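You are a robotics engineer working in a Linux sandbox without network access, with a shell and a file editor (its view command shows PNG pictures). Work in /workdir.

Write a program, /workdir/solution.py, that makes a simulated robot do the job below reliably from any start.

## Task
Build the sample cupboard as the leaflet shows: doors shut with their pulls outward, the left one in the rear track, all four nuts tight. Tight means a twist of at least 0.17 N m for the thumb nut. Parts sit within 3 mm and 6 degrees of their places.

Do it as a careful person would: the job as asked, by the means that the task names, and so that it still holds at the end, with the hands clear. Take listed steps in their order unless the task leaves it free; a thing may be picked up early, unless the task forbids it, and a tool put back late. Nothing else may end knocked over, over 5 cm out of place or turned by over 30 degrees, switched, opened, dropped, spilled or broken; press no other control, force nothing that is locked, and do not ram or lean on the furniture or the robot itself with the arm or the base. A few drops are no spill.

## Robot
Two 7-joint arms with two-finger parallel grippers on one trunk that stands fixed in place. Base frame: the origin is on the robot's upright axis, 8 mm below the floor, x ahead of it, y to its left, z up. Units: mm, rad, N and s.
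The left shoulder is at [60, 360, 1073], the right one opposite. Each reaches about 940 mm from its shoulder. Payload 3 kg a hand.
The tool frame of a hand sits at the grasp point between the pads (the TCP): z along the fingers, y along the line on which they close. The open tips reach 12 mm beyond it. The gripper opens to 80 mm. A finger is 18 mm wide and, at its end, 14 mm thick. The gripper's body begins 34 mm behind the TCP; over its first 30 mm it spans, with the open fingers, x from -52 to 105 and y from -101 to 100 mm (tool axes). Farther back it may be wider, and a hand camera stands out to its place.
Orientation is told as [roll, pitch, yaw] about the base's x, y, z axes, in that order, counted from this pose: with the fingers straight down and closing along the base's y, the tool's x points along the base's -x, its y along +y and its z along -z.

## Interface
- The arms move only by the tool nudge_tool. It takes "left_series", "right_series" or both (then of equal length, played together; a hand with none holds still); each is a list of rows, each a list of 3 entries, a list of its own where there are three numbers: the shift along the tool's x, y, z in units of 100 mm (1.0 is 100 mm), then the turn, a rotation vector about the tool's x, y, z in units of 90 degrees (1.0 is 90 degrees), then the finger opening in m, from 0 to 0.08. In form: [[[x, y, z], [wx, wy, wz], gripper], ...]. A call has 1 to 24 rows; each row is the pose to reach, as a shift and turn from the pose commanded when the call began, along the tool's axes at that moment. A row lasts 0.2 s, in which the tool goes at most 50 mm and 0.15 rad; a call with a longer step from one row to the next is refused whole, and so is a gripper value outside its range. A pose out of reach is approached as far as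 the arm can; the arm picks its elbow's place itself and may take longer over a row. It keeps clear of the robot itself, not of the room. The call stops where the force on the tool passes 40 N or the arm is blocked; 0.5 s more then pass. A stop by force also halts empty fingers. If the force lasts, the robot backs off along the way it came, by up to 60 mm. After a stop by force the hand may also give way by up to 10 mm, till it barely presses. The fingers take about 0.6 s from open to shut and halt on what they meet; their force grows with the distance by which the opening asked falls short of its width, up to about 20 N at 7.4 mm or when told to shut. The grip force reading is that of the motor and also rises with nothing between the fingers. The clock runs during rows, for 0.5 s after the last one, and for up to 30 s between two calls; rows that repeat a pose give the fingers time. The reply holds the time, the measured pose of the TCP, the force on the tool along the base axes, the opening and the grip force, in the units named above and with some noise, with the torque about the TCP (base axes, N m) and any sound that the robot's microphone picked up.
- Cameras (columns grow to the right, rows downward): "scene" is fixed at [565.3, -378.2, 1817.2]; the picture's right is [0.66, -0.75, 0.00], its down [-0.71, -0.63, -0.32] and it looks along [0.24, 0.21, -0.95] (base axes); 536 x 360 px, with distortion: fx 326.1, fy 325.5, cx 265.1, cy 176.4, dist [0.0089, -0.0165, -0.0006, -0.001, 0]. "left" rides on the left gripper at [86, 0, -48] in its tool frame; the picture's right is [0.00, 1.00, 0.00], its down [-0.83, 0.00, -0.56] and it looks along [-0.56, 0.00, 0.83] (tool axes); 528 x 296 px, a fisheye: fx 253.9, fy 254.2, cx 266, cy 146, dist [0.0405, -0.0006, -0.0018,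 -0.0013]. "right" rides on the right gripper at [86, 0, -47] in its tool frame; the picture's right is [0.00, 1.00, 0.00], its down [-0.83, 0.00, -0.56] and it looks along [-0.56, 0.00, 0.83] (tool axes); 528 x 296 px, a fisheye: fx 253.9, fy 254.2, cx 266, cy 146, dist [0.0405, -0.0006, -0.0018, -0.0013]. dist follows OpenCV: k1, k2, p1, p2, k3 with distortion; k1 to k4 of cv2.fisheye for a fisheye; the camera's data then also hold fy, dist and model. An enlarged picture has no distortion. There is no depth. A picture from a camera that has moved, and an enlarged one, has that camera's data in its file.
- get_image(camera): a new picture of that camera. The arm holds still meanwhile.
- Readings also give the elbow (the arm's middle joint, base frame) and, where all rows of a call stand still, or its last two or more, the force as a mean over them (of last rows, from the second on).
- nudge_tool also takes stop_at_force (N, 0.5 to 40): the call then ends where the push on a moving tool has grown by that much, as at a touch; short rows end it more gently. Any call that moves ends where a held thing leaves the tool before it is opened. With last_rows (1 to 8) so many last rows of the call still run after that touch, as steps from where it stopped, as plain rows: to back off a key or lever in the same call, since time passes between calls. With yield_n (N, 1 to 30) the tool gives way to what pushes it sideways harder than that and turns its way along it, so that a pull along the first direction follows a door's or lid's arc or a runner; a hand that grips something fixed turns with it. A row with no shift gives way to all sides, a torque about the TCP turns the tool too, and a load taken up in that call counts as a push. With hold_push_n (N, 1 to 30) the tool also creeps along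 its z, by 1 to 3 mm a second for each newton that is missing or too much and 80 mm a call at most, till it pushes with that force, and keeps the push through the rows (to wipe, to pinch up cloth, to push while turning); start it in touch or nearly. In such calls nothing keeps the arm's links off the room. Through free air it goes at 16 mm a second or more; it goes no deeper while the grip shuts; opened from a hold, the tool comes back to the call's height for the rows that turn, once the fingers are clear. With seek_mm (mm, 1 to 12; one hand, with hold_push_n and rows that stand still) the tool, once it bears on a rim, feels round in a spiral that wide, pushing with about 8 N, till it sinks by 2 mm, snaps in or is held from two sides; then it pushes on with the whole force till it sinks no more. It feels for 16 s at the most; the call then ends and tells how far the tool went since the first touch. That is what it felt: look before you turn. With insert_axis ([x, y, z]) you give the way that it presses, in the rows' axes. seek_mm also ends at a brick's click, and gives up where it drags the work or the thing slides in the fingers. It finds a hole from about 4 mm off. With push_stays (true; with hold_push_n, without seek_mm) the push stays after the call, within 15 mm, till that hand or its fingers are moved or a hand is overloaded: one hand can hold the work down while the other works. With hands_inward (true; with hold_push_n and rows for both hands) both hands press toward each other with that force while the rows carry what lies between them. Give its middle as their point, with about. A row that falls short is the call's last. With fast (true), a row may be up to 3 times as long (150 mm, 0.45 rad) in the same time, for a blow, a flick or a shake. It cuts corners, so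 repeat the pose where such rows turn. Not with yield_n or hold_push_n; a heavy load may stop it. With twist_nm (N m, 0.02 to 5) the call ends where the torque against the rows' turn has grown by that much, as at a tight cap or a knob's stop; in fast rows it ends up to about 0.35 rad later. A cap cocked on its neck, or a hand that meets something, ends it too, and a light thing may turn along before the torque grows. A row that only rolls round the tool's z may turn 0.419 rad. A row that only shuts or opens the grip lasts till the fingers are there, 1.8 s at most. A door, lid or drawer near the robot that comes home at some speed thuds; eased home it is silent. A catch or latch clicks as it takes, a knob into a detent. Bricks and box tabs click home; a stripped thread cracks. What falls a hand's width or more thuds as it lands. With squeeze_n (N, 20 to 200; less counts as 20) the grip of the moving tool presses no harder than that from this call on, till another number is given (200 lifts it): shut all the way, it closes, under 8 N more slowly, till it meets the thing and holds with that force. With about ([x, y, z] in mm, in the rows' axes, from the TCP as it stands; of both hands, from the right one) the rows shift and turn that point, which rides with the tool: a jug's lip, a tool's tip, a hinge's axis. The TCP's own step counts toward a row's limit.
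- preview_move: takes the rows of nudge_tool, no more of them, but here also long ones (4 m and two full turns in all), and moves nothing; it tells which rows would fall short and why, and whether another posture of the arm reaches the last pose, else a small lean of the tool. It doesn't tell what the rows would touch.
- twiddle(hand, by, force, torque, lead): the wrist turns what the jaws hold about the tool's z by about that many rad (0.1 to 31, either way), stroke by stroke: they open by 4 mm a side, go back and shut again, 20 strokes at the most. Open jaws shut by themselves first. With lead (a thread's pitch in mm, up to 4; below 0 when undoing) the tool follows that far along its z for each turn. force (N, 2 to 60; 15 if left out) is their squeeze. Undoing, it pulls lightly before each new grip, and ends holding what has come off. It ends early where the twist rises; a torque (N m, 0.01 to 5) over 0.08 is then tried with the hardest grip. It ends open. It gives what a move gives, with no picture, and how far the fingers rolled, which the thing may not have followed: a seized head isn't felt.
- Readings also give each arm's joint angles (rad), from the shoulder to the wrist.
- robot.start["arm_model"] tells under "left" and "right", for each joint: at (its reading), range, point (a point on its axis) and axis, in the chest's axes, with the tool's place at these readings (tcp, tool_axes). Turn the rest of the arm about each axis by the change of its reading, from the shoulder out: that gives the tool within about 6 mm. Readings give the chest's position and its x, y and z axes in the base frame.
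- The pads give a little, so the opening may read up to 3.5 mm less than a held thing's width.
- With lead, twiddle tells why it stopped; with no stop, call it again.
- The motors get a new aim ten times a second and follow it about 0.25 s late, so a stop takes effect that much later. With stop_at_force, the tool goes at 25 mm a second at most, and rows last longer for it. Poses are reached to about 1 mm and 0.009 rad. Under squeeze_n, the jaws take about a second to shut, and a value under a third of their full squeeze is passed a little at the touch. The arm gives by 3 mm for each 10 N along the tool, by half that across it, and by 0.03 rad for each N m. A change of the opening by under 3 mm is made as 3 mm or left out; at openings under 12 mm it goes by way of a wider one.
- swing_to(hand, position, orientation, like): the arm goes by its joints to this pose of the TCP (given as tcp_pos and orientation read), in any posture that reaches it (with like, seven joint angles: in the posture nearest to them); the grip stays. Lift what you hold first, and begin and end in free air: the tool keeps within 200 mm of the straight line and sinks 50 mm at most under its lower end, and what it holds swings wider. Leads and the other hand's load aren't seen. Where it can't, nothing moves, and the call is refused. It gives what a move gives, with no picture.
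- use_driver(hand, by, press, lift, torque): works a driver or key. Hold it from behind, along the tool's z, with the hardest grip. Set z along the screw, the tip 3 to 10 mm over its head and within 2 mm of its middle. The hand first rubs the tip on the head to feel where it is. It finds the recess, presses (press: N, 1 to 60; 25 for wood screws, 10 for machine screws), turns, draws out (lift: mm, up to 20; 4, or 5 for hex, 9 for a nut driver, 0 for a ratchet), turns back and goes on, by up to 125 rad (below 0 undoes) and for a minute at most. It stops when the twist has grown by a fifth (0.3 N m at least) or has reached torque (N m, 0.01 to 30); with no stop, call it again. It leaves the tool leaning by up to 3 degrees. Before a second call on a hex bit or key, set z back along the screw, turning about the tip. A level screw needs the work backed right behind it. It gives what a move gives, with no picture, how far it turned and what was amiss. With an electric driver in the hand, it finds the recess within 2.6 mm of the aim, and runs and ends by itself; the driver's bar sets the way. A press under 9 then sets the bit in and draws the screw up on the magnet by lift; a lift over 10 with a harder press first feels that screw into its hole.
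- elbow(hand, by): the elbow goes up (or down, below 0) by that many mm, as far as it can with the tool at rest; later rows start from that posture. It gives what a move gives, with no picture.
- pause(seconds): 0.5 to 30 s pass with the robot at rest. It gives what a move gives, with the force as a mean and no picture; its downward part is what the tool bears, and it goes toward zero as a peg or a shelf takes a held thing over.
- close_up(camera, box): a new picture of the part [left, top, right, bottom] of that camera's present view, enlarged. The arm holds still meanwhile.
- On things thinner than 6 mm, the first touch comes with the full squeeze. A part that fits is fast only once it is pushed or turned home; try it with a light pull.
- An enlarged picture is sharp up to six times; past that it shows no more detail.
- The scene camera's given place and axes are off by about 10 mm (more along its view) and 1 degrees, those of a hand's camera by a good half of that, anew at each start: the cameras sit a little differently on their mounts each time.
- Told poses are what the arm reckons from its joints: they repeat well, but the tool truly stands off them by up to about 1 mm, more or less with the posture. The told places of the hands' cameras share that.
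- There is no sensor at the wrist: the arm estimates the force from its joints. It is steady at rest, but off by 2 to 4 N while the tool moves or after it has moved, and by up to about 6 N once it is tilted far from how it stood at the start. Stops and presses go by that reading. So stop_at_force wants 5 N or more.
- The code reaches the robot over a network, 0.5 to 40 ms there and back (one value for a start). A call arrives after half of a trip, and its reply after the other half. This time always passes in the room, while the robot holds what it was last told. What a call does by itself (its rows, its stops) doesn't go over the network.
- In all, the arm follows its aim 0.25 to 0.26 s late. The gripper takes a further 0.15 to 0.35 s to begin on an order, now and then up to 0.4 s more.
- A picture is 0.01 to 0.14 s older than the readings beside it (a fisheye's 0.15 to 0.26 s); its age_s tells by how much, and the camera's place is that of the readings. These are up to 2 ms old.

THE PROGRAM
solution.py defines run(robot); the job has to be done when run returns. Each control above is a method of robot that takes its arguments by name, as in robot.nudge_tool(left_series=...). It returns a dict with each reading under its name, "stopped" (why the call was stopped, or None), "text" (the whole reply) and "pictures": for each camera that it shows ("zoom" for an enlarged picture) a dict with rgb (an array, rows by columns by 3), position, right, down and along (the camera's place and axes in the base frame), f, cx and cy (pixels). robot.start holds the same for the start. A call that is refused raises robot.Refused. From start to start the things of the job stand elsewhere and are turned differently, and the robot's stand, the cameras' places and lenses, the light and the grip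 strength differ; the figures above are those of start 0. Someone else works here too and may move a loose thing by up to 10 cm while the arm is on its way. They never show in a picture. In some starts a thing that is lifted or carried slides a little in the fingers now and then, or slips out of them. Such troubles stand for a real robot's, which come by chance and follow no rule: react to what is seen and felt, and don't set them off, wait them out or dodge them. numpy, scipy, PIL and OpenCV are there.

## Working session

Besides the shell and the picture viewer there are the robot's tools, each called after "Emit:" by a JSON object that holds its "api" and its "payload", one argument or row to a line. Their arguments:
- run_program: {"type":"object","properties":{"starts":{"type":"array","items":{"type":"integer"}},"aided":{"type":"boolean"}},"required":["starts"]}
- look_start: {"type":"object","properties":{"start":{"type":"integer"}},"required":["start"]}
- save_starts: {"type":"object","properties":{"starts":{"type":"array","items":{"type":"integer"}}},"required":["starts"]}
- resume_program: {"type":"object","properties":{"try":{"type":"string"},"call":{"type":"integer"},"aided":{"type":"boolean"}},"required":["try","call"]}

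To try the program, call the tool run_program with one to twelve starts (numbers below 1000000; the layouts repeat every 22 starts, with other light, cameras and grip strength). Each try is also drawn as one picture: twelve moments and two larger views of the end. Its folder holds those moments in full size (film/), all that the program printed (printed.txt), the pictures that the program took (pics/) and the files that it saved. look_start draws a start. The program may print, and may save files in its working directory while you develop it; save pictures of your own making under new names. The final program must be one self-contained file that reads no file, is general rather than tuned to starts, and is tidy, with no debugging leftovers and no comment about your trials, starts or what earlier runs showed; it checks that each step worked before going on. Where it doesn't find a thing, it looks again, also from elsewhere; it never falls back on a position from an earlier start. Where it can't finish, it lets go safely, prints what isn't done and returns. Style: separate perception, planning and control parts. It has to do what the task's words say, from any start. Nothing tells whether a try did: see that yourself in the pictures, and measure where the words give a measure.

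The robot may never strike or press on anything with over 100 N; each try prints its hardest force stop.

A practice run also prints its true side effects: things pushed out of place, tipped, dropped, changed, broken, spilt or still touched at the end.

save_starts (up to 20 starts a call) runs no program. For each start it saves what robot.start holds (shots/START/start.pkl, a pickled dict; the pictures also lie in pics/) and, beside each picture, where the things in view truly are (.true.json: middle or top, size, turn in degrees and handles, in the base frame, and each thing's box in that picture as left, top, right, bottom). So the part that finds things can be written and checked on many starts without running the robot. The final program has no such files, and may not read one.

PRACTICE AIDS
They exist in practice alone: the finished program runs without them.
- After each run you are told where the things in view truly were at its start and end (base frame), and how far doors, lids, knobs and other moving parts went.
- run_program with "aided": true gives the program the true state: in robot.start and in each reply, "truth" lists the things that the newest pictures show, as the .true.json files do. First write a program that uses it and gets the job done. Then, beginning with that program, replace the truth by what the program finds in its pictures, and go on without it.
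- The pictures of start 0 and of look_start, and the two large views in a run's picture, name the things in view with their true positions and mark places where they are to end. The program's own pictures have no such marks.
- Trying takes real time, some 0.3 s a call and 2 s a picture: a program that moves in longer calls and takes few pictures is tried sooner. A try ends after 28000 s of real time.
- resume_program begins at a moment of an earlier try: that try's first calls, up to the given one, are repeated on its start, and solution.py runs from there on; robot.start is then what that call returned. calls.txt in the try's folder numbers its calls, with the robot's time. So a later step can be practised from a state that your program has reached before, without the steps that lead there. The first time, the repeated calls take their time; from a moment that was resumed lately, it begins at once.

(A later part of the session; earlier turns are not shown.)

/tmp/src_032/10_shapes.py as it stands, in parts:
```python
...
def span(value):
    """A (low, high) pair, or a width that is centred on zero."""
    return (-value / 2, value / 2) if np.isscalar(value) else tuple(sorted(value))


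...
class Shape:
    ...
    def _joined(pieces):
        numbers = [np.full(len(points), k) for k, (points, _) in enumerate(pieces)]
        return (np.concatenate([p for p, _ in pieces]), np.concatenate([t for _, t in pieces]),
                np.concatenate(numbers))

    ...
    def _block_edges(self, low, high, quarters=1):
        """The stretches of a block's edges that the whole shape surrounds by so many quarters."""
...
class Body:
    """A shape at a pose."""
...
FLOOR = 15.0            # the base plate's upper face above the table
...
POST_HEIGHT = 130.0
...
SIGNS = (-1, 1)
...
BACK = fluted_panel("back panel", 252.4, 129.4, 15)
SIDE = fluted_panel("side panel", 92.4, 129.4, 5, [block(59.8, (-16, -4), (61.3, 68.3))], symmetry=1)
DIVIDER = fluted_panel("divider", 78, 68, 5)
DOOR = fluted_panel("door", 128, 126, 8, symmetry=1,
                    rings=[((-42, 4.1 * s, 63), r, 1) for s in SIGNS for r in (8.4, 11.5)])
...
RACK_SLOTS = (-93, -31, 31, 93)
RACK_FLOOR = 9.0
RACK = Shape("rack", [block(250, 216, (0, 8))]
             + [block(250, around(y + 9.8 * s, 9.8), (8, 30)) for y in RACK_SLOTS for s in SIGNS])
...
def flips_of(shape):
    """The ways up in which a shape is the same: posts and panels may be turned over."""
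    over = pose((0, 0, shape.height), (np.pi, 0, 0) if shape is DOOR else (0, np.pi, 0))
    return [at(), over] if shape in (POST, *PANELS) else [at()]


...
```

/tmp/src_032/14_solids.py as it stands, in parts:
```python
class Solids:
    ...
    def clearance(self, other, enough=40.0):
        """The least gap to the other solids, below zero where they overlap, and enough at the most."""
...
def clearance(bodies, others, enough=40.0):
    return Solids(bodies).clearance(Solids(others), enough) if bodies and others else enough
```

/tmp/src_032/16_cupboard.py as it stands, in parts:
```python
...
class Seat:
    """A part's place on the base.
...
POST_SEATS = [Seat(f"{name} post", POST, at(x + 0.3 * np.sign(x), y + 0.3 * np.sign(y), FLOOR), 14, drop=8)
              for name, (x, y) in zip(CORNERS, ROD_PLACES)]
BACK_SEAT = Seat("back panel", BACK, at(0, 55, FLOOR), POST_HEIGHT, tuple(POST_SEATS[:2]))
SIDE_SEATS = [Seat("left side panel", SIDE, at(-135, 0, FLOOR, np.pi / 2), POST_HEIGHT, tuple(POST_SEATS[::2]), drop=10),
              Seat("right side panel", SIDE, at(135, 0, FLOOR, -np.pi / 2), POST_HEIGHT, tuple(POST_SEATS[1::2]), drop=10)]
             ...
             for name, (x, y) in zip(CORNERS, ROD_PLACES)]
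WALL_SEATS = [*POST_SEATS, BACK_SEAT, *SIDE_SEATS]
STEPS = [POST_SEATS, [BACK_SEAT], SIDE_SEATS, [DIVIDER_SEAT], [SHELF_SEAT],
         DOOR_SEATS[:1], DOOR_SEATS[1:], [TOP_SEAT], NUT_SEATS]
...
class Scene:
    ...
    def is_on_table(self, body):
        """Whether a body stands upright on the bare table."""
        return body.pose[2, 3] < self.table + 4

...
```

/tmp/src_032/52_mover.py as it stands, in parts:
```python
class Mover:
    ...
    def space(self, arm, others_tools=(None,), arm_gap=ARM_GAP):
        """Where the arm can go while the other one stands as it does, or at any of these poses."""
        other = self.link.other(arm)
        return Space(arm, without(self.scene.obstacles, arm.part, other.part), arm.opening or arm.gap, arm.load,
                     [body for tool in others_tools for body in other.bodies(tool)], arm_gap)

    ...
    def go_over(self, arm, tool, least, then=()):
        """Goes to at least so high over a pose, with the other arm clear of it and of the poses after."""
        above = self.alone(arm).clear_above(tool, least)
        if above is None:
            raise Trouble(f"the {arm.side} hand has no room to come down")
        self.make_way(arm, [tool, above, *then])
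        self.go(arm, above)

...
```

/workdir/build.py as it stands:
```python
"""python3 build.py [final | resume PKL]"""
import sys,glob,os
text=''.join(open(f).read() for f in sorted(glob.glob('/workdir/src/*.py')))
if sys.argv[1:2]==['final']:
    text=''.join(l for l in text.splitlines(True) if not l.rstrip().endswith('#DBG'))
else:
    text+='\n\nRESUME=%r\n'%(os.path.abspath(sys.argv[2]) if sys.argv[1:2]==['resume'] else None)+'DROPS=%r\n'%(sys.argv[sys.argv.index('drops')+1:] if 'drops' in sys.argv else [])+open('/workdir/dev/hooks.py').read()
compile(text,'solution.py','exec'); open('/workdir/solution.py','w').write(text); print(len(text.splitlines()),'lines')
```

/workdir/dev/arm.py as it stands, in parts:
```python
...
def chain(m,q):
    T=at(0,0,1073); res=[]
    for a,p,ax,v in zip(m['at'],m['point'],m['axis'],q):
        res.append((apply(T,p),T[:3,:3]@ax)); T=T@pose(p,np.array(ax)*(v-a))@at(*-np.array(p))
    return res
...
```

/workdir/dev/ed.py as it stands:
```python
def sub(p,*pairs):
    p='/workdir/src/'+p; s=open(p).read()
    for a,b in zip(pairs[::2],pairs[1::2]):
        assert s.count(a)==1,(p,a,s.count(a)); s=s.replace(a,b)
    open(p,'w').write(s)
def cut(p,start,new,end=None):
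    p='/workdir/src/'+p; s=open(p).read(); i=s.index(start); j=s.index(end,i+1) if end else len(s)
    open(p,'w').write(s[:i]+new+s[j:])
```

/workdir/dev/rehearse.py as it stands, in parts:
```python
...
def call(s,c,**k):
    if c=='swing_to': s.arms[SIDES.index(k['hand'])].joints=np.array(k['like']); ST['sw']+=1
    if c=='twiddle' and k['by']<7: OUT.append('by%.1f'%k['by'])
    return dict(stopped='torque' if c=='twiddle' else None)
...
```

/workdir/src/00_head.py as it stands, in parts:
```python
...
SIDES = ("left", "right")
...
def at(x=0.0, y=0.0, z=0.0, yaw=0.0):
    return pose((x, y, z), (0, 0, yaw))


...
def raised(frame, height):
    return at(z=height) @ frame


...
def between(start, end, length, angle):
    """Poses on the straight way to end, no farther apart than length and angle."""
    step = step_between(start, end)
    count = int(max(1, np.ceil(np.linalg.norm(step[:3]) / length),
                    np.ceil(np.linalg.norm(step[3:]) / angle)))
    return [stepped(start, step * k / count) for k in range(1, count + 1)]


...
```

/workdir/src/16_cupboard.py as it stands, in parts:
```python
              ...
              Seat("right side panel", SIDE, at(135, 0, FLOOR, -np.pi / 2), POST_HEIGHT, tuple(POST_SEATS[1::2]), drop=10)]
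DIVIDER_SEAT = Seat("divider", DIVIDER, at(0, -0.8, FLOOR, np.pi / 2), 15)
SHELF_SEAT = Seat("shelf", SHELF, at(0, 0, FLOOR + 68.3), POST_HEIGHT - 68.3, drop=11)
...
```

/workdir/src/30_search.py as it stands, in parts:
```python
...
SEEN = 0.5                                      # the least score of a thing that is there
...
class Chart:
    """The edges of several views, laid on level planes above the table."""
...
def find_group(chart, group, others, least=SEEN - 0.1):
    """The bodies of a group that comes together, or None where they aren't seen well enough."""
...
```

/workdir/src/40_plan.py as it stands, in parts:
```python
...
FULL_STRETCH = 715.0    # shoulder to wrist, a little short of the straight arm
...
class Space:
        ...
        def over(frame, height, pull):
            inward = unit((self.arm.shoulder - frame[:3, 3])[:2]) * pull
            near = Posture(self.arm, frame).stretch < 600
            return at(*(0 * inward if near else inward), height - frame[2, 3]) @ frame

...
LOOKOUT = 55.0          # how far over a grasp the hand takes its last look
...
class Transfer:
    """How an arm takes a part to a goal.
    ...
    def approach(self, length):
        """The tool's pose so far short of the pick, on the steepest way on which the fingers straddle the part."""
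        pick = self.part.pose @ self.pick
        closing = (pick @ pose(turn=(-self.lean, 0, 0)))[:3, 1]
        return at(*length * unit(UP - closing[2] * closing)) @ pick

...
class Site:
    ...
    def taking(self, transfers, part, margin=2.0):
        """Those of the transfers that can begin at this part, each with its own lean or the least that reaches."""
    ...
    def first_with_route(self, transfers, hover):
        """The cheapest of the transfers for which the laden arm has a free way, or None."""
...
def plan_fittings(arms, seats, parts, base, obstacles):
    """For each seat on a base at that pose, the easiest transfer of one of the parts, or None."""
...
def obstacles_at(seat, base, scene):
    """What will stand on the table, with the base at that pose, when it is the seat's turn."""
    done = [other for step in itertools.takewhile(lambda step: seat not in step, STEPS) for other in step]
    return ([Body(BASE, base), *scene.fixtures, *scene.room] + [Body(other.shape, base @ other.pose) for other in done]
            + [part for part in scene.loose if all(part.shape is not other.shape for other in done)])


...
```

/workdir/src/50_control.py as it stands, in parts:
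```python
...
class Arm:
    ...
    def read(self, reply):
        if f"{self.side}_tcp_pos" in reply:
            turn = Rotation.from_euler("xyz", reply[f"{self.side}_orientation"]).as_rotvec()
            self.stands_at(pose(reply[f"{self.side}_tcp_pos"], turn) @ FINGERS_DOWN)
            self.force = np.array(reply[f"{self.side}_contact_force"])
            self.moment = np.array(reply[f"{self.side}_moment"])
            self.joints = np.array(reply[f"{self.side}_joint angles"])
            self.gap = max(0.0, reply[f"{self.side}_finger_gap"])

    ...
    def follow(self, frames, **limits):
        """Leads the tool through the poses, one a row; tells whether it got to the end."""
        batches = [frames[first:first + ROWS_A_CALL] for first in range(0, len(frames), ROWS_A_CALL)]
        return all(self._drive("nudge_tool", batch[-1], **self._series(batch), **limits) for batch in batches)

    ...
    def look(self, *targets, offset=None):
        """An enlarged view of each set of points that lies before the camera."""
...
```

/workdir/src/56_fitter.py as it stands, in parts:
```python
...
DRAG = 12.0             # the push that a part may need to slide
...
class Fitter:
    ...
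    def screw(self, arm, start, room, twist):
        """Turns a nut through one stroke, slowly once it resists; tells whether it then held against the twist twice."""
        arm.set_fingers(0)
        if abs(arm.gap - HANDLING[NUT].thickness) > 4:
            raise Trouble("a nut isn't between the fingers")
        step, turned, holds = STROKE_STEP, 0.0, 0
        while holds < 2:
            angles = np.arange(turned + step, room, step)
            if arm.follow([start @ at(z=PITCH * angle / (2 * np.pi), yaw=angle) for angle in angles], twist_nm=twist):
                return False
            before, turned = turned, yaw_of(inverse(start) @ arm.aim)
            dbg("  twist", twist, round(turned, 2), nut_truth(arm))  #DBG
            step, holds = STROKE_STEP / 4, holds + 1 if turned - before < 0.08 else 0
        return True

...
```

```bash
cd /workdir && sed -i "s/    if c=='swing_to': s.arms/    if c=='swing_to' and abs(k['like'][1])>0.07: s.arms/" dev/rehearse.py && nohup bash dev/all.sh > /tmp/all.txt 2>&1 &
cd /workdir && cat src/20_vision.py
```

```text
# ======================================================================
# Perception: fitting the shapes' edges to pictures
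# ======================================================================

DIRECTIONS = 8      # edges are sorted into so many directions
NARROWING = ((6, (2.5, 2.5, 1.8, 1.3, 1.0)), (4, (1.2, 0.9, 0.7, 0.6, 0.6)))    # pixels: reach, widths


def camera_pose(picture):
    axes = np.array([picture["right"], picture["down"], picture["along"]]).T
    return pose(picture["position"], Rotation.from_matrix(axes).as_rotvec())


def unhidden(points, seen, eye, bodies, margin=0.8):
    """Narrows seen down to the points that none of the bodies hides from eye."""
    for body in bodies:
        into, left = inverse(body.pose), np.flatnonzero(seen)
        seen[left] = ~body.shape.hides(apply(into, points[left]), apply(into, eye), margin)
    return seen


@dataclass(eq=False)
class Offset:
    """How a camera truly stands against the pose that is told for it."""
    pose: np.ndarray


class View:
    """A pinhole picture, with the pose of its camera and the arms that may show in it."""

    def __init__(self, picture, offset, arms=()):
        self.offset = offset
        self.arms = list(arms)
        self.told = camera_pose(picture)
        self.focal = picture["f"]
        self.centre = np.array([picture["cx"], picture["cy"]]) - 0.3
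        self.image = cv2.GaussianBlur(np.asarray(picture["rgb"], np.float32), (0, 0), 0.6)
        self.size = np.array(self.image.shape[1::-1])
        self.noise = max(0.35, float(np.median(np.linalg.norm(
            self.image[::3, 2:] - self.image[::3, :-2], axis=2))) / 2)

    @property
    def pose(self):
        return self.told @ self.offset.pose

    def project(self, points):
        """Pixels and depths of points in the base frame."""
        local = apply(inverse(self.pose), points)
        depth = local[..., 2]
        return local[..., :2] / np.maximum(depth, 1.0)[..., None] * self.focal + self.centre, depth

    def holds(self, pixels, depth):
        return (depth > 10) & ((pixels > 3) & (pixels < self.size - 4)).all(-1)

    def sees(self, points, bodies=()):
        """Which points are in the picture with no arm and none of the bodies before them."""
        return unhidden(points, self.holds(*self.project(points)), self.pose[:3, 3], [*self.arms, *bodies])

    def sample(self, pixels):
        """The colours at an array of pixels."""
        if not len(pixels):
            return np.zeros(np.shape(pixels)[:-1] + (3,))
        grid = np.asarray(pixels, np.float32).reshape(len(pixels), -1, 2)
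        colours = cv2.remap(self.image, grid, None, cv2.INTER_CUBIC, borderMode=cv2.BORDER_REPLICATE)
        return colours.reshape(np.shape(pixels)[:-1] + (3,))

    def colours(self, points, bodies=()):
        """The colours of those points that are in sight."""
        return self.sample(self.project(points[self.sees(points, bodies)])[0])

    def rays(self, pixels):
        return (pixels - self.centre) / self.focal @ self.pose[:3, :2].T + self.pose[:3, 2]

    def on_plane(self, pixels, height):
        """Where the pixels' rays meet a level plane."""
        eye, rays = self.pose[:3, 3], self.rays(pixels)
        return eye[:2] + rays[:, :2] * (eye[2] - height) / np.maximum(-rays[:, 2:], 0.01)

    @cached_property
    def edges(self):
        """The picture's edge pixels and the angles of their normals."""
        dx, dy = cv2.Sobel(self.image, cv2.CV_32F, 1, 0), cv2.Sobel(self.image, cv2.CV_32F, 0, 1)
        xx, yy, xy = (dx * dx).sum(2), (dy * dy).sum(2), (dx * dy).sum(2)
        angle = 0.5 * np.arctan2(cv2.blur(2 * xy, (3, 3)), cv2.blur(xx - yy, (3, 3)))
        size, limit = np.sqrt(xx + yy), 8 * (1.5 + 2.5 * self.noise)
        rows, columns = np.nonzero(cv2.Canny(np.int16(size * np.cos(angle)), np.int16(size * np.sin(angle)),
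                                             limit, 1.8 * limit, L2gradient=True))
        return np.c_[columns, rows], angle[rows, columns]

    @cached_property
    def edge_distances(self):
        return distance_maps(*self.edges, self.size)


def distance_maps(cells, angles, size):
    """For each direction, every cell's distance to the next edge whose normal points that way."""
    maps = np.ones((DIRECTIONS, size[1], size[0]), np.uint8)
    for k, layer in enumerate(maps):
        columns, rows = cells[np.abs(wrap(angles - k * np.pi / DIRECTIONS, np.pi)) < 0.36].T
        layer[rows, columns] = 0
    return np.array([cv2.distanceTransform(layer, cv2.DIST_L2, 3).clip(0, 60) for layer in maps], np.float16)


def direction_of(normals):
    return np.round(np.arctan2(normals[..., 1], normals[..., 0]) * DIRECTIONS / np.pi).astype(int) % DIRECTIONS


class Outline:
    """The edge points of a body that a view should show."""

    def __init__(self, body, view, others=(), spacing=4.0):
        self.view = view
        eye = apply(inverse(body.pose), view.pose[:3, 3])
        local, tangents, numbers = body.shape.edges_from(eye)
        points = apply(body.pose, local)
        pixels, depth = view.project(points)
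        run = view.project(apply(body.pose, local + tangents))[0] - pixels
        stride = np.linalg.norm(run, axis=1)
        keep = np.diff(np.floor(np.cumsum(stride.clip(0, spacing)) / spacing), prepend=-1) > 0
        keep &= view.holds(pixels, depth) & (stride * depth > 0.15 * view.focal)
        keep = np.flatnonzero(keep)
        keep = keep[~body.shape.hides(local[keep], eye, -0.1)]
        keep = keep[view.sees(points[keep], others)]
        keep = keep[~self._crowded(pixels[keep], unit(run[keep]), numbers[keep], spacing)]
        self.points, self.pixels, self.numbers = points[keep], pixels[keep], numbers[keep]
        self.tangents = unit(run[keep])
        self.normals = self.tangents[:, ::-1] * (1, -1)
        self.scale = view.focal / depth[keep]
        self.roughness = body.shape.roughness * self.scale
        self.count = np.bincount(self.numbers)[self.numbers]

    def __len__(self):
        return len(self.points)

    @staticmethod
    def _crowded(pixels, tangents, numbers, spacing):
        """Points whose edge runs too close beside another one to be told from it."""
        crowded = np.zeros(len(pixels), bool)
        if len(pixels):
            a, b = cKDTree(pixels).query_pairs(spacing, output_type="ndarray").T
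            gap = np.abs(((pixels[a] - pixels[b]) * tangents[a, ::-1] * (1, -1)).sum(1))
            clash = (numbers[a] != numbers[b]) & (np.abs((tangents[a] * tangents[b]).sum(1)) > 0.95)
            clash &= (gap > 0.7) & (gap < 2.0)
            crowded[np.where(numbers[a] > numbers[b], a, b)[clash]] = True
        return crowded

    def motion(self, frame):
        """Pixel shift of each point for a small step of the body along and about frame's axes."""
        camera = self.view.pose
        slope = (self.pixels - self.view.centre) / self.view.focal
        per_mm = (camera[:3, :2].T - slope[:, :, None] * camera[:3, 2]) * self.scale[:, None, None]
        per_mm = per_mm @ frame[:3, :3]
        return np.concatenate([per_mm, np.cross(apply(inverse(frame), self.points)[:, None], per_mm)], axis=2)

    def find_edges(self, reach):
        """Looks across each point for the nearest contrasts: sets offsets and strengths."""
        across = np.arange(-reach - 1, reach + 1.1, 0.5)
        line = self.pixels[:, None] + across[:, None] * self.normals[:, None]
        profile = sum(self.view.sample(line + k * self.tangents[:, None]) for k in (-1.3, 0, 1.3)) / 3
        slope = np.linalg.norm(profile[:, 2:] - profile[:, :-2], axis=2)
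        before, here, after = slope[:, :-2], slope[:, 1:-1], slope[:, 2:]
        peaks = np.where((here > before) & (here >= after), here, 0)
        place = across[2:-2] + 0.25 * (after - before) / np.maximum(2 * here - before - after, 1e-6)
        best = np.argsort(-peaks, axis=1)[:, :4]
        peaks = np.take_along_axis(peaks, best, 1)
        self.offsets = np.where(peaks > 0, np.take_along_axis(place, best, 1), 0)
        self.strengths = peaks ** 2 / (peaks ** 2 + (1.2 + 2.5 * self.view.noise) ** 2)
        self.strengths *= np.sqrt(np.minimum(1, 3 * peaks / (peaks[:, :1] + 1e-6)))
        self.variance = 0.3 ** 2 + self.count * (0.15 ** 2 + (0.8 * self.roughness) ** 2) / 2

    def matches(self, shift, width):
        """With the points moved by shift pixels: the offsets to aim at and how sure each is."""
        width = np.hypot(width, self.roughness)[:, None]
        fits = self.strengths * np.exp(-0.5 * ((self.offsets - shift[:, None]) / width) ** 2)
        sharp = fits ** 3
        return (sharp * self.offsets).sum(1) / (sharp.sum(1) + 1e-30), fits.max(1)


@dataclass
class Fit:
    """A measured pose, and the share of the expected edges that was found there."""
    pose: np.ndarray
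    score: float = 0.0


def solve_matches(outlines, slopes, sigma, done, widths):
    """The step of the unknowns that lays the outlines on their edges.

    slopes tell how the unknowns move each point across its edge; sigma is their
    spread before the measurement, and done the step that was taken already.
    """
    step = np.zeros(len(sigma))
    for width in widths:
        matrix, pull = np.diag(sigma ** -2.0), -done / sigma ** 2
        for outline, slope in zip(outlines, slopes):
            aim, sure = outline.matches(slope @ step, width)
            weighted = slope.T * (sure / (sure + 0.15) / outline.variance)
            matrix, pull = matrix + weighted @ slope, pull + weighted @ aim
        step = np.linalg.solve(matrix, pull)
    return step


def measured_outlines(body, views, others, reach):
    outlines = [Outline(body, view, others) for view in views]
    outlines = [outline for outline in outlines if len(outline)]
    for outline in outlines:
        outline.find_edges(reach)
    return outlines


def across(outline, frame):
    return np.einsum("nk,nkj->nj", outline.normals, outline.motion(frame))


def share_found(outlines, shifts):
    """The share of the outlines that lies on edges; a few short ones don't count in full."""
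    found = sum((o.matches(shift, 0.9)[1] * o.count ** -0.5).sum() for o, shift in zip(outlines, shifts))
    return float(found / max(10.0, sum((o.count ** -0.5).sum() for o in outlines)))


def refine(body, views, sigma, pivot, others, done):
    """Lays a body that the step done brings within a few pixels of its place exactly on the edges."""
    fixed = inverse(pivot) @ body.pose
    for reach, widths in NARROWING:
        frame = stepped(pivot, done)
        outlines = measured_outlines(Body(body.shape, frame @ fixed), views, others, reach)
        slopes = [across(outline, frame) for outline in outlines]
        step = solve_matches(outlines, slopes, sigma, done, widths)
        done = step_between(pivot, stepped(frame, step))
    return Fit(stepped(pivot, done) @ fixed, share_found(outlines, [slope @ step for slope in slopes]))


def likely_steps(body, views, sigma, pivot, others, count):
    """Steps within about 2.5 sigma that bring the body's outline near edges of its direction."""
    lots = np.random.default_rng(0)
    outlines = [outline for outline in (Outline(body, view, others, 6.0) for view in views) if len(outline)]
    if not outlines:
        return []
    tables = []
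    for outline in outlines:
        chance = outline.count ** -0.5
        chosen = lots.choice(len(outline), min(len(outline), 240 // len(outlines)), False, chance / chance.sum())
        tables.append((outline.view, outline.pixels[chosen], outline.motion(pivot)[chosen],
                       direction_of(outline.normals[chosen])))
    motion = np.concatenate([table[2] for table in tables]).reshape(-1, 6)
    metric = 2 * motion.T @ motion / len(motion)

    def rate(steps, width):
        total = 0
        for view, pixels, slope, directions in tables:
            moved = pixels[:, :, None] + slope @ steps.T + 0.5
            x, y = (moved[:, k].clip(0, view.size[k] - 1).astype(int) for k in (0, 1))
            total += (1 / (1 + (np.float32(view.edge_distances[directions[:, None], y, x]) / width) ** 2)).sum(0)
        return 2 * total / len(motion) - 0.004 * ((steps / sigma) ** 2).sum(1)

    def distinct(steps, rates, apart, number):
        kept = []
        while len(kept) < number and rates.max() > -np.inf:
            kept.append(steps[rates.argmax()])
            change = steps - kept[-1]
            rates = np.where(((change @ metric) * change).sum(1) < apart ** 2, -np.inf, rates)
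        return np.array(kept)

    width = max(2.0, np.sqrt(np.diag(metric) @ sigma ** 2) / 5)
    steps = np.vstack([np.zeros(6), lots.normal(size=(3000, 6)) * sigma * lots.uniform(0.2, 1.4, (3000, 1))])
    for number in (24, 16, 10, 6):
        steps = distinct(steps, rate(steps, width), 1.5 * width, number)
        root = np.linalg.cholesky(np.linalg.inv(np.diag(sigma ** -2.0) * 4 + metric * 2 / width ** 2))
        steps = np.vstack([steps, np.repeat(steps, 70, 0) + lots.normal(size=(70 * len(steps), 6)) @ root.T])
        width = max(1.3, width / 1.8)
    return distinct(steps, rate(steps, width), 4.0, count)


def locate(body, views, sigma, others=(), pivot=None):
    """Measures the pose of a body that is known to about sigma, along and about pivot's axes."""
    pivot = body.pose if pivot is None else pivot
    sigma, others = np.array(sigma, float), without(others, body)
    fits = [refine(body, views, sigma, pivot, others, step)
            for step in likely_steps(body, views, sigma, pivot, others, 3)]
    return max(fits, key=lambda fit: fit.score, default=Fit(body.pose))


def relocate(body, views, sigma, others, pivot=None):
    """As locate, for a body that now and then is a few times farther off."""
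    near, far = (locate(body, views, np.multiply(sigma, factor), others, pivot) for factor in (1, 3))
    return far if far.score > near.score + 0.04 else near


def adjust(sightings, freedom, others=()):
    """Moves bodies and camera offsets together till all outlines lie on their edges.

    sightings are (body, views); freedom gives the sigma of each body or offset that may move.
    """
    sigma = np.concatenate(list(freedom.values()), dtype=float)
    done = np.zeros(len(sigma))
    for reach, widths in NARROWING:
        outlines, slopes = [], []
        for body, views in sightings:
            for outline in measured_outlines(body, views, without(others, body), reach):
                effects = {body: across(outline, body.pose), outline.view.offset: -across(outline, outline.view.pose)}
                outlines.append(outline)
                slopes.append(np.hstack([effects.get(thing, 0 * effects[body]) for thing in freedom]))
        step = solve_matches(outlines, slopes, sigma, done, widths)
        done = done + step
        for thing, part in zip(freedom, step.reshape(-1, 6)):
            thing.pose = stepped(thing.pose, part)
    return share_found(outlines, [slope @ step for slope in slopes])


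def reconcile(sightings, freedom, others=()):
    """As adjust, for cameras that may be many pixels off: each view is first searched alone."""
    sigma = np.concatenate(list(freedom.values()), dtype=float)
    equations = []
    for body, views in sightings:
        for view in views:
            fit = locate(body, [view], (7, 7, 7, 0.012, 0.012, 0.02), others)
            outline = Outline(body, view, without(others, body))
            if fit.score > 0.4 and len(outline):
                effects = {body: outline.motion(body.pose), view.offset: -outline.motion(view.pose)}
                slope = np.dstack([effects.get(thing, 0 * effects[body]) for thing in freedom])
                aim = view.project(apply(fit.pose @ inverse(body.pose), outline.points))[0] - outline.pixels
                equations.append((slope.reshape(-1, len(sigma)), aim.ravel()))
    step = np.zeros(len(sigma))
    for _ in range(8):
        matrix, pull = np.diag(sigma ** -2.0), np.zeros(len(sigma))
        for slope, aim in equations:
            weight = 6 / (len(aim) + ((slope @ step - aim) ** 2).sum())
            matrix, pull = matrix + weight * slope.T @ slope, pull + weight * slope.T @ aim
        step = np.linalg.solve(matrix, pull)
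    for thing, part in zip(freedom, step.reshape(-1, 6)):
        thing.pose = stepped(thing.pose, part)
    return adjust(sightings, freedom, others)
```

```bash
cd /workdir && grep -nv '#DBG$' src/*.py | awk -F: '{l=$0; sub(/^[^:]*:[^:]*:/,"",l); if (length(l)>120) print $1":"$2":"l}' | sed 's#src/##' ; python3 -m pyflakes --version; python3 -m pycodestyle --version
```

```text
10_shapes.py:53:        return self._joined([edge for low, high in self.blocks for edge in self._block_edges(low, high, 3)] or self.pieces)
10_shapes.py:201:            rings=[((0, 0, z), radius, 2) for z, radius in ((15.3, 11.75), (16, 3.1), (4.8, 11.75), (0, 7.8), (0, 3.1))])
10_shapes.py:245:RACKED = [Body(RACK, at()), Body(DIVIDER, at(30, RACK_SLOTS[0], RACK_FLOOR)), Body(BACK, at(0, RACK_SLOTS[3], RACK_FLOOR))] + [
12_robot.py:20:FOREARM = Shape("forearm", rods=[(0, 90, 42, -270, 40), (0, 45, 52, -330, -130), (0, 0, 62, -FOREARM_LENGTH - 60, -150)])
16_cupboard.py:52:SIDE_SEATS = [Seat("left side panel", SIDE, at(-135, 0, FLOOR, np.pi / 2), POST_HEIGHT, tuple(POST_SEATS[::2]), drop=10),
16_cupboard.py:53:              Seat("right side panel", SIDE, at(135, 0, FLOOR, -np.pi / 2), POST_HEIGHT, tuple(POST_SEATS[1::2]), drop=10)]
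16_cupboard.py:131:        spots = (np.r_[point[:2] + shift, self.table + 20] for shift in itertools.product(range(-reach, reach + 1, 30), repeat=2))
30_search.py:135:    ground = [*itertools.product((-137, 137), range(-36, 37, 9), [4]), *itertools.product(range(-120, 121, 30), (-47, 47), [4])]
30_search.py:217:    for bodies in itertools.islice((bodies for bodies in candidates if clearance(bodies, others) > -8), 3 + 5 // len(group)):
32_fallen.py:71:        rates = sum(novelty.support(points @ turns + frames[:, None, :3, 3], tangents @ turns, careful) for novelty in novelties)
32_fallen.py:76:    corners = np.array([inverse(axis_frame(edge[k], sign * way[0])) for edge, way in edges for k, sign in ((0, 1), (-1, -1))])
32_fallen.py:78:    guesses = [likeliest(axis_frame(start, unit(end - start)) @ turns)[:20] for ends in lines for start, end in (ends, ends[::-1])]
32_fallen.py:83:    """The part's pose, however it lies or leans; None if the views don't agree on it. Few views have to agree better."""
32_fallen.py:126:    found = find_group(Chart(views, scene.table), [Body(member.shape, foot @ member.pose) for member in group], others, SEEN)
40_plan.py:11:DETOURS = ((450, 200, -20), (400, 50, 40), (480, 320, -60), (330, 150, 80))     # ahead of, inside and above the shoulder
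40_plan.py:48:        self.spare = min((self.stretch - 265) / 100, (self.stretch * ahead[0] - 110) / 100, (FULL_STRETCH - self.stretch) / 30,
40_plan.py:50:        self.effort = (max(0.0, self.stretch - 670) / 40) ** 2 + max(0.0, 0.7 - self.spare_roll) + max(0.0, 0.6 - self.bend)
40_plan.py:157:        arcs = [(high + rise, pull) for rise, pull in sorted(itertools.product((0, 45, 90, 140, 200), (0, 30, 70)), key=sum)]
40_plan.py:286:    for (rank, spot), level, yaw, tilt in itertools.product(enumerate(handling.spots), handling.levels, handling.yaws, tilts):
40_plan.py:321:        yield Transfer(arm, grasp, 0.5 * np.square(shares).sum(), lean=max(LEANS) * lean, aside=play * aside, poise=poise)
40_plan.py:342:        """What it takes to come from that height down a way, which gives the pose at each; infinite if it can't be done."""
40_plan.py:363:            starts = (replace(transfer, part=part, lean=lean, pick=pads @ pose(turn=(lean, 0, 0)) @ at(0, transfer.aside, -PAD_MIDDLE))
40_plan.py:406:        plans[seat] = site.first_with_route([transfer for part in sources for transfer in sources[part].taking(ends, part)],
40_plan.py:495:    return scene.is_on_table(part) and any(plan_fittings(arms, seats, [part], base, obstacles_at(seats[0], base, scene)).values())
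40_plan.py:530:    slots = [at(x, y, RACK_FLOOR) for y in RACK_SLOTS for x in np.linspace(*span(2 * RACK.high[0] - part.shape.high[0]), 7)]
40_plan.py:538:    """Where a part may be left clear of all things, and of the base on its way to the workplace: (pose, crampedness)."""
40_plan.py:548:    brink, safe = (32 if is_fallen(part) else 0, 100) if part.shape is NUT else (-8, 25)    # the same to the table's edge
50_control.py:72:        self.roll_range = np.sort(np.sign(np.dot(model["axis"][-1], model["tool_axes"][2])) * np.array(model["range"][-1]))
50_control.py:109:        return {f"{self.side}_series": [[(step[:3] / 100).tolist(), (step[3:] / (np.pi / 2)).tolist(), self.opening / 1000]
54_survey.py:20:    return arm.look(*[list(itertools.product(*tile)) for tile in [*tiles, ((600, 1200), span(800), (table, table + 150))]])
56_fitter.py:24:        self.mover.go_over(arm, transfer.approach(LOOKOUT), 0, [transfer.approach(0), raised(transfer.goal @ transfer.grasp, 150)])
56_fitter.py:33:        arm.origin = min((part.pose @ flip for flip in flips_of(part.shape)), key=lambda frame: distance(frame, arm.aim @ arm.hold)[1])
56_fitter.py:88:        arrived = arm.follow(between(arm.aim, raised(transfer.goal @ transfer.grasp, 1), 5, 0.02), stop_at_force=2 * DRAG)
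56_fitter.py:183:        space, grips = self.mover.space(arm, ()), [nut.pose @ at(0, 0, NUT_GRIP, yaw) @ FINGERS_DOWN for yaw in even_turns(12)]
56_fitter.py:192:        """Turns a nut through one stroke, slowly once it resists; tells whether it then held against the twist twice."""
python3.13: No module named pyflakes
python3.13: No module named pycodestyle
```

```bash
cd /workdir && cp -r src /tmp/src_036b && cat > /tmp/e.py <<'EOF'
exec(open('/workdir/dev/ed.py').read())
sub('10_shapes.py',
"        return self._joined([edge for low, high in self.blocks for edge in self._block_edges(low, high, 3)] or self.pieces)",
"        inner = [edge for low, high in self.blocks for edge in self._block_edges(low, high, 3)]\n        return self._joined(inner or self.pieces)",
"rings=[((0, 0, z), radius, 2) for z, radius in ((15.3","rings=[((0, 0, z), r, 2) for z, r in ((15.3",
'''RACKED = [Body(RACK, at()), Body(DIVIDER, at(30, RACK_SLOTS[0], RACK_FLOOR)), Body(BACK, at(0, RACK_SLOTS[3], RACK_FLOOR))] + [
    Body(shape, at(x, y, RACK_FLOOR)) for shape, x in ((SIDE, 80), (DOOR, -62)) for y in RACK_SLOTS[1:3]]
''','''RACKED = [Body(RACK, at())] + [Body(shape, at(x, RACK_SLOTS[slot], RACK_FLOOR)) for shape, x, slot in (
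    (DIVIDER, 30, 0), (BACK, 0, 3), (SIDE, 80, 1), (SIDE, 80, 2), (DOOR, -62, 1), (DOOR, -62, 2))]
''')
sub('12_robot.py',"(0, 45, 52, -330, -130), (0, 0, 62,","(0, 45, 52, -330, -130),\n                                 (0, 0, 62,")
cut('16_cupboard.py','SIDE_SEATS = [','''SIDE_SEATS = [Seat(f"{name} side panel", SIDE, at(135 * s, 0, FLOOR, -s * np.pi / 2), POST_HEIGHT,
                   tuple(POST_SEATS[k::2]), drop=10) for k, (name, s) in enumerate(zip(SIDES, SIGNS))]
''','DIVIDER_SEAT =')
sub('16_cupboard.py',"        spots = (np.r_[point[:2] + shift, self.table + 20] for shift in itertools.product(range(-reach, reach + 1, 30), repeat=2))",
"        shifts = itertools.product(range(-reach, reach + 1, 30), repeat=2)\n        spots = (np.r_[point[:2] + shift, self.table + 20] for shift in shifts)")
sub('30_search.py',"range(-36, 37, 9), [4]), *itertools","range(-36, 37, 9), [4]),\n              *itertools",
"    for bodies in itertools.islice((bodies for bodies in candidates if clearance(bodies, others) > -8), 3 + 5 // len(group)):",
"    possible = (bodies for bodies in candidates if clearance(bodies, others) > -8)\n    for bodies in itertools.islice(possible, 3 + 5 // len(group)):")
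sub('32_fallen.py',"tangents @ turns, careful) for novelty","tangents @ turns, careful)\n                    for novelty",
"sign * way[0])) for edge, way","sign * way[0]))\n                        for edge, way",
"@ turns)[:20] for ends","@ turns)[:20]\n               for ends",
"None if the views don't agree on it. Few views have to agree better.","None unless the views agree, the better the fewer they are.",
"    found = find_group(Chart(views, scene.table), [Body(member.shape, foot @ member.pose) for member in group], others, SEEN)",
"    pattern = [Body(member.shape, foot @ member.pose) for member in group]\n    found = find_group(Chart(views, scene.table), pattern, others, SEEN)")
sub('40_plan.py',"(330, 150, 80))     # ahead of, inside and above the shoulder","(330, 150, 80))    # ahead of, inside and above the shoulder",
'''(self.stretch * ahead[0] - 110) / 100, (FULL_STRETCH - self.stretch) / 30,
                         self.bend - 0.25, self.spare_roll - 0.2, (arm''','''(self.stretch * ahead[0] - 110) / 100,
                         (FULL_STRETCH - self.stretch) / 30, self.bend - 0.25, self.spare_roll - 0.2,
                         (arm''',
"self.effort = (max(0.0, self.stretch - 670) / 40) ** 2 + max(0.0, 0.7 - self.spare_roll) + max(0.0, 0.6 - self.bend)",
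"self.effort = ((max(0.0, self.stretch - 670) / 40) ** 2\n                       + max(0.0, 0.7 - self.spare_roll) + max(0.0, 0.6 - self.bend))",
'''        arcs = [(high + rise, pull) for rise, pull in sorted(itertools.product((0, 45, 90, 140, 200), (0, 30, 70)), key=sum)]
        for height, pull in arcs:
            up, down = over(start, height, pull), over(end, height, pull)
''','''        for rise, pull in sorted(itertools.product((0, 45, 90, 140, 200), (0, 30, 70)), key=sum):
            up, down = over(start, high + rise, pull), over(end, high + rise, pull)
''',
"    for (rank, spot), level, yaw, tilt in itertools.product(enumerate(handling.spots), handling.levels, handling.yaws, tilts):",
"    ways = itertools.product(enumerate(handling.spots), handling.levels, handling.yaws, tilts)\n    for (rank, spot), level, yaw, tilt in ways:",
"yield Transfer(arm, grasp, 0.5 * np.square(shares).sum(), lean","cost = 0.5 * np.square(shares).sum()\n        yield Transfer(arm, grasp, cost, lean",
"What it takes to come from that height down a way, which gives the pose at each; infinite if it can't be done.","What it takes to come from that height down a way, which gives the pose at each; infinite if impossible.",
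"lean=lean, pick=pads @","lean=lean,\n                              pick=pads @",
'''        plans[seat] = site.first_with_route([transfer for part in sources for transfer in sources[part].taking(ends, part)],
                                            seat.hover - seat.drop)''','''        transfers = [transfer for part in sources for transfer in sources[part].taking(ends, part)]
        plans[seat] = site.first_with_route(transfers, seat.hover - seat.drop)''',
"    return scene.is_on_table(part) and any(plan_fittings(arms, seats, [part], base, obstacles_at(seats[0], base, scene)).values())",
"    obstacles = obstacles_at(seats[0], base, scene)\n    return scene.is_on_table(part) and any(plan_fittings(arms, seats, [part], base, obstacles).values())",
"    slots = [at(x, y, RACK_FLOOR) for y in RACK_SLOTS for x in np.linspace(*span(2 * RACK.high[0] - part.shape.high[0]), 7)]",
"    offsets = np.linspace(*span(2 * RACK.high[0] - part.shape.high[0]), 7)\n    slots = [at(x, y, RACK_FLOOR) for y in RACK_SLOTS for x in offsets]",
"Where a part may be left clear of all things, and of the base on its way to the workplace: (pose, crampedness).","Where a part may be left clear of all things, and of the base's way to the workplace: (pose, crampedness).",
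"    # the same to the table's edge","    # gaps to the table's edge")
sub('50_control.py','''        self.roll_range = np.sort(np.sign(np.dot(model["axis"][-1], model["tool_axes"][2])) * np.array(model["range"][-1]))''',
'''        sense = np.sign(np.dot(model["axis"][-1], model["tool_axes"][2]))
        self.roll_range = np.sort(sense * self.chain.ranges[-1])''',
'''        return {f"{self.side}_series": [[(step[:3] / 100).tolist(), (step[3:] / (np.pi / 2)).tolist(), self.opening / 1000]
                                        for step in steps]}''','''        rows = [[(step[:3] / 100).tolist(), (step[3:] / (np.pi / 2)).tolist(), self.opening / 1000] for step in steps]
        return {f"{self.side}_series": rows}''')
sub('54_survey.py',"    return arm.look(*[list(itertools.product(*tile)) for tile in [*tiles, ((600, 1200), span(800), (table, table + 150))]])",
"    behind = (600, 1200), span(800), (table, table + 150)\n    return arm.look(*[list(itertools.product(*tile)) for tile in [*tiles, behind]])")
sub('56_fitter.py',"        self.mover.go_over(arm, transfer.approach(LOOKOUT), 0, [transfer.approach(0), raised(transfer.goal @ transfer.grasp, 150)])",
"        later = [transfer.approach(0), raised(transfer.goal @ transfer.grasp, 150)]\n        self.mover.go_over(arm, transfer.approach(LOOKOUT), 0, later)",
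"flips_of(part.shape)), key=","flips_of(part.shape)),\n                         key=",
"        arrived = arm.follow(between(arm.aim, raised(transfer.goal @ transfer.grasp, 1), 5, 0.02), stop_at_force=2 * DRAG)",
"        way = between(arm.aim, raised(transfer.goal @ transfer.grasp, 1), 5, 0.02)\n        arrived = arm.follow(way, stop_at_force=2 * DRAG)",
"        space, grips = self.mover.space(arm, ()), [nut","        space = self.mover.space(arm, ())\n        grips = [nut",
"tells whether it then held against the twist twice.","tells whether it then withstood the twist twice.")
EOF
python3 /tmp/e.py; python3 build.py;  grep -nv '#DBG$' src/*.py | awk -F: '{l=$0; sub(/^[^:]*:[^:]*:/,"",l); if (length(l)>120) print $1":"$2":"l}'; sed -n '/^def extractions/,/^class Site/p' src/40_plan.py
python3 - <<'EOF'
import ast,glob,collections,re
text=''.join(open(f).read() for f in sorted(glob.glob('/workdir/src/*.py')))
text=''.join(l for l in text.splitlines(True) if not l.rstrip().endswith('#DBG'))
t=ast.parse(text)
used=collections.Counter(n.id for n in ast.walk(t) if isinstance(n,ast.Name) and isinstance(n.ctx,ast.Load))+collections.Counter(n.attr for n in ast.walk(t) if isinstance(n,ast.Attribute) and isinstance(n.ctx,ast.Load))
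for n in ast.walk(t):
    if isinstance(n,(ast.FunctionDef,ast.ClassDef)) and not used[n.name] and not n.name.startswith('__'): print('unused def',n.name)
    if isinstance(n,ast.Name) and isinstance(n.ctx,ast.Store) and not used[n.id] and n.id!='_': print('unused name',n.id)
    if isinstance(n,ast.Attribute) and isinstance(n.ctx,ast.Store) and not used[n.attr]: print('unused attr',n.attr)
    if isinstance(n,ast.FunctionDef):
        u={m.id for m in ast.walk(n) if isinstance(m,ast.Name) and isinstance(m.ctx,ast.Load)}
        for a in {m.id for m in ast.walk(n) if isinstance(m,ast.Name) and isinstance(m.ctx,ast.Store)}|{a.arg for a in n.args.args}:
            if a not in u and a not in('_','self'): print('unused local',n.name,a)
EOF
```

```text
3064 lines
def extractions(arms, part):
    """Unusual ways, drawn by lot, to get a part out of a tight corner as it is, with the pads' edge if need be."""
    handling, lots = HANDLING[part.shape], random.Random(0)
    play, footings = (handling.opening - handling.thickness) / 2 - 1.5, footings_of(part)
    for arm in arms * 8000:
        shares = offset, tilt, short, aside, lean = [lots.uniform(-1, 1) for _ in range(5)]
        yaw, poise = lots.choice(handling.yaws), at()
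        if part.shape is NUT:
            grasp = lots.choice(footings) @ tool_on((6 * offset, 0), 14, lots.choice((0, np.pi)), 0.5 * tilt)
            lean, poise = 0.0, rest_of(part.pose)
        elif part.shape is POST:
            grasp = tool_on((0, 0), POST_HEIGHT * (0.5 + 0.45 * offset), yaw, np.pi / 2 + tilt) @ at(z=-12 * abs(short))
        else:
            spot = handling.leeway * offset, lots.choice(handling.spots)[1]
            grasp = tool_on(spot, lots.choice(handling.levels), yaw, max(STEEP_TILTS) * tilt)
        cost = 0.5 * np.square(shares).sum()
        yield Transfer(arm, grasp, cost, lean=max(LEANS) * lean, aside=play * aside, poise=poise)


def cheapest_first(transfers):
    return sorted(transfers, key=lambda transfer: transfer.cost)


class Site:
unused name WALL_SEATS
unused attr force
unused attr moment
```

```bash
cd /workdir && grep -ln WALL_SEATS dev/*.py; cat > /tmp/e.py <<'EOF'
exec(open('/workdir/dev/ed.py').read())
sub('16_cupboard.py',"WALL_SEATS = [*POST_SEATS, BACK_SEAT, *SIDE_SEATS]\n","")
sub('50_control.py','_contact_force"])\n','_contact_force"])  #DBG\n','_moment"])\n','_moment"])  #DBG\n')
EOF
python3 /tmp/e.py; python3 build.py; sleep 540; cat /tmp/r1 /tmp/r2 | wc -l
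```

```text
3063 lines
10
```

```bash
sleep 500; cat /tmp/r1 /tmp/r2 | wc -l; cat /tmp/all.txt | cut -c1-220
```

```text
20
```

```bash
sleep 150; cat /tmp/all.txt | sed -E 's/\[-?[0-9,-]+\]//g; s/shallow[^|]*//' | cut -c1-200
```

```text
110 shel:r3 [74s] back:l2 side:l1 shel:r2 door:l1 door:l0  | 125 s cpu, 929 s robot sw 47 wall 136 stray 81
111 nr0 nr0 nr2 [44s] side:l1 divi:l0 shel:r1 door:l0  nr0 | 101 s cpu, 929 s robot sw 62 wall 128 stray 111
112 [49s] pr0 back:l1 side:l1 divi:l1 shel:l2 door:l0  | 105 s cpu, 911 s robot sw 48 wall 137 stray 117
113 nl1 nl1 [59s] pl1 side:l0 divi:l0 door:l0  top:r0 nl0 | 109 s cpu, 903 s robot sw 28 wall 245 stray 107
114 nl1 [58s] side:l1 door:l0  nr0 | 117 s cpu, 932 s robot sw 59 wall 208 stray 112
115 nr1 nr1 nr1 [38s] door:l1 door:l1  top:r0 nl2 | 92 s cpu, 934 s robot sw 52 wall 140 stray 76
116 nl1 nr0 nr0 nr1 [47s] side:l0 divi:l0 door:l0  nl1 | 103 s cpu, 935 s robot sw 52 wall 190 stray 114
117 nl1 nl1 [44s] side:l0 divi:l2 door:l0 door:l1  | 98 s cpu, 918 s robot sw 54 wall 87 stray 111
118 [56s] pl1 pr0 back:l1 side:l0 shel:l1 door:l0  | 108 s cpu, 899 s robot sw 59 wall 189 stray 110
119 nr0 shel:r4 [75s] back:l3 side:l1 divi:l0 shel:r1 door:l0  | 126 s cpu, 953 s robot sw 67 wall 131 stray 113
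120 nl1 [56s] pl0 pr1 side:l0 divi:l0 door:l0  nl0 nl1 | 107 s cpu, 921 s robot sw 32 wall 154 stray 97
121 nr0 nl1 nl0 [54s] pl1 side:l0 divi:l0 door:l0  top:r2 | 106 s cpu, 921 s robot sw 30 wall 254 stray 92
122 nr0 nr0 [55s] back:l1 side:l1 shel:r2 door:l0  | 112 s cpu, 925 s robot sw 52 wall 223 stray 95
123 nl1 nr0 [49s] side:r1 divi:r1 door:l0  | 105 s cpu, 935 s robot sw 56 wall 108 stray 111
124 nl1 nr1 nr0 nl1 [65s] side:l1 divi:l2 door:l0  | 120 s cpu, 961 s robot sw 39 wall 140 stray 110
125 [46s] side:r1 door:l0  | 101 s cpu, 919 s robot sw 51 wall 208 stray 111
126 nr1 [51s] back:l4 side:r1 side:l1 door:l0 door:l1  top:r1 | 107 s cpu, 952 s robot sw 38 wall 142 stray 69
127 nl1 [45s] side:l0 side:l0 divi:l1 door:l1  | 100 s cpu, 936 s robot sw 27 wall 133 stray 104
128 nr0 [58s] pr1 pr0 pr1 side:l0 divi:l0 shel:l2 door:l0  | 110 s cpu, 933 s robot sw 55 wall 135 stray 103
129 nl1 nr0 nr1 [51s] side:l1 divi:l1 door:l0  | 107 s cpu, 932 s robot sw 55 wall 166 stray 121
130 nl0 [47s] pl1 pr0 side:l0 shel:l0 door:l0  nl0 | 101 s cpu, 925 s robot sw 51 wall 219 stray 118
131 nr1 nr0 nr1 [49s] pl0 side:l0 divi:l0 door:l0  nl0 nr1 | 103 s cpu, 940 s robot sw 45 wall 222 stray 103
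```

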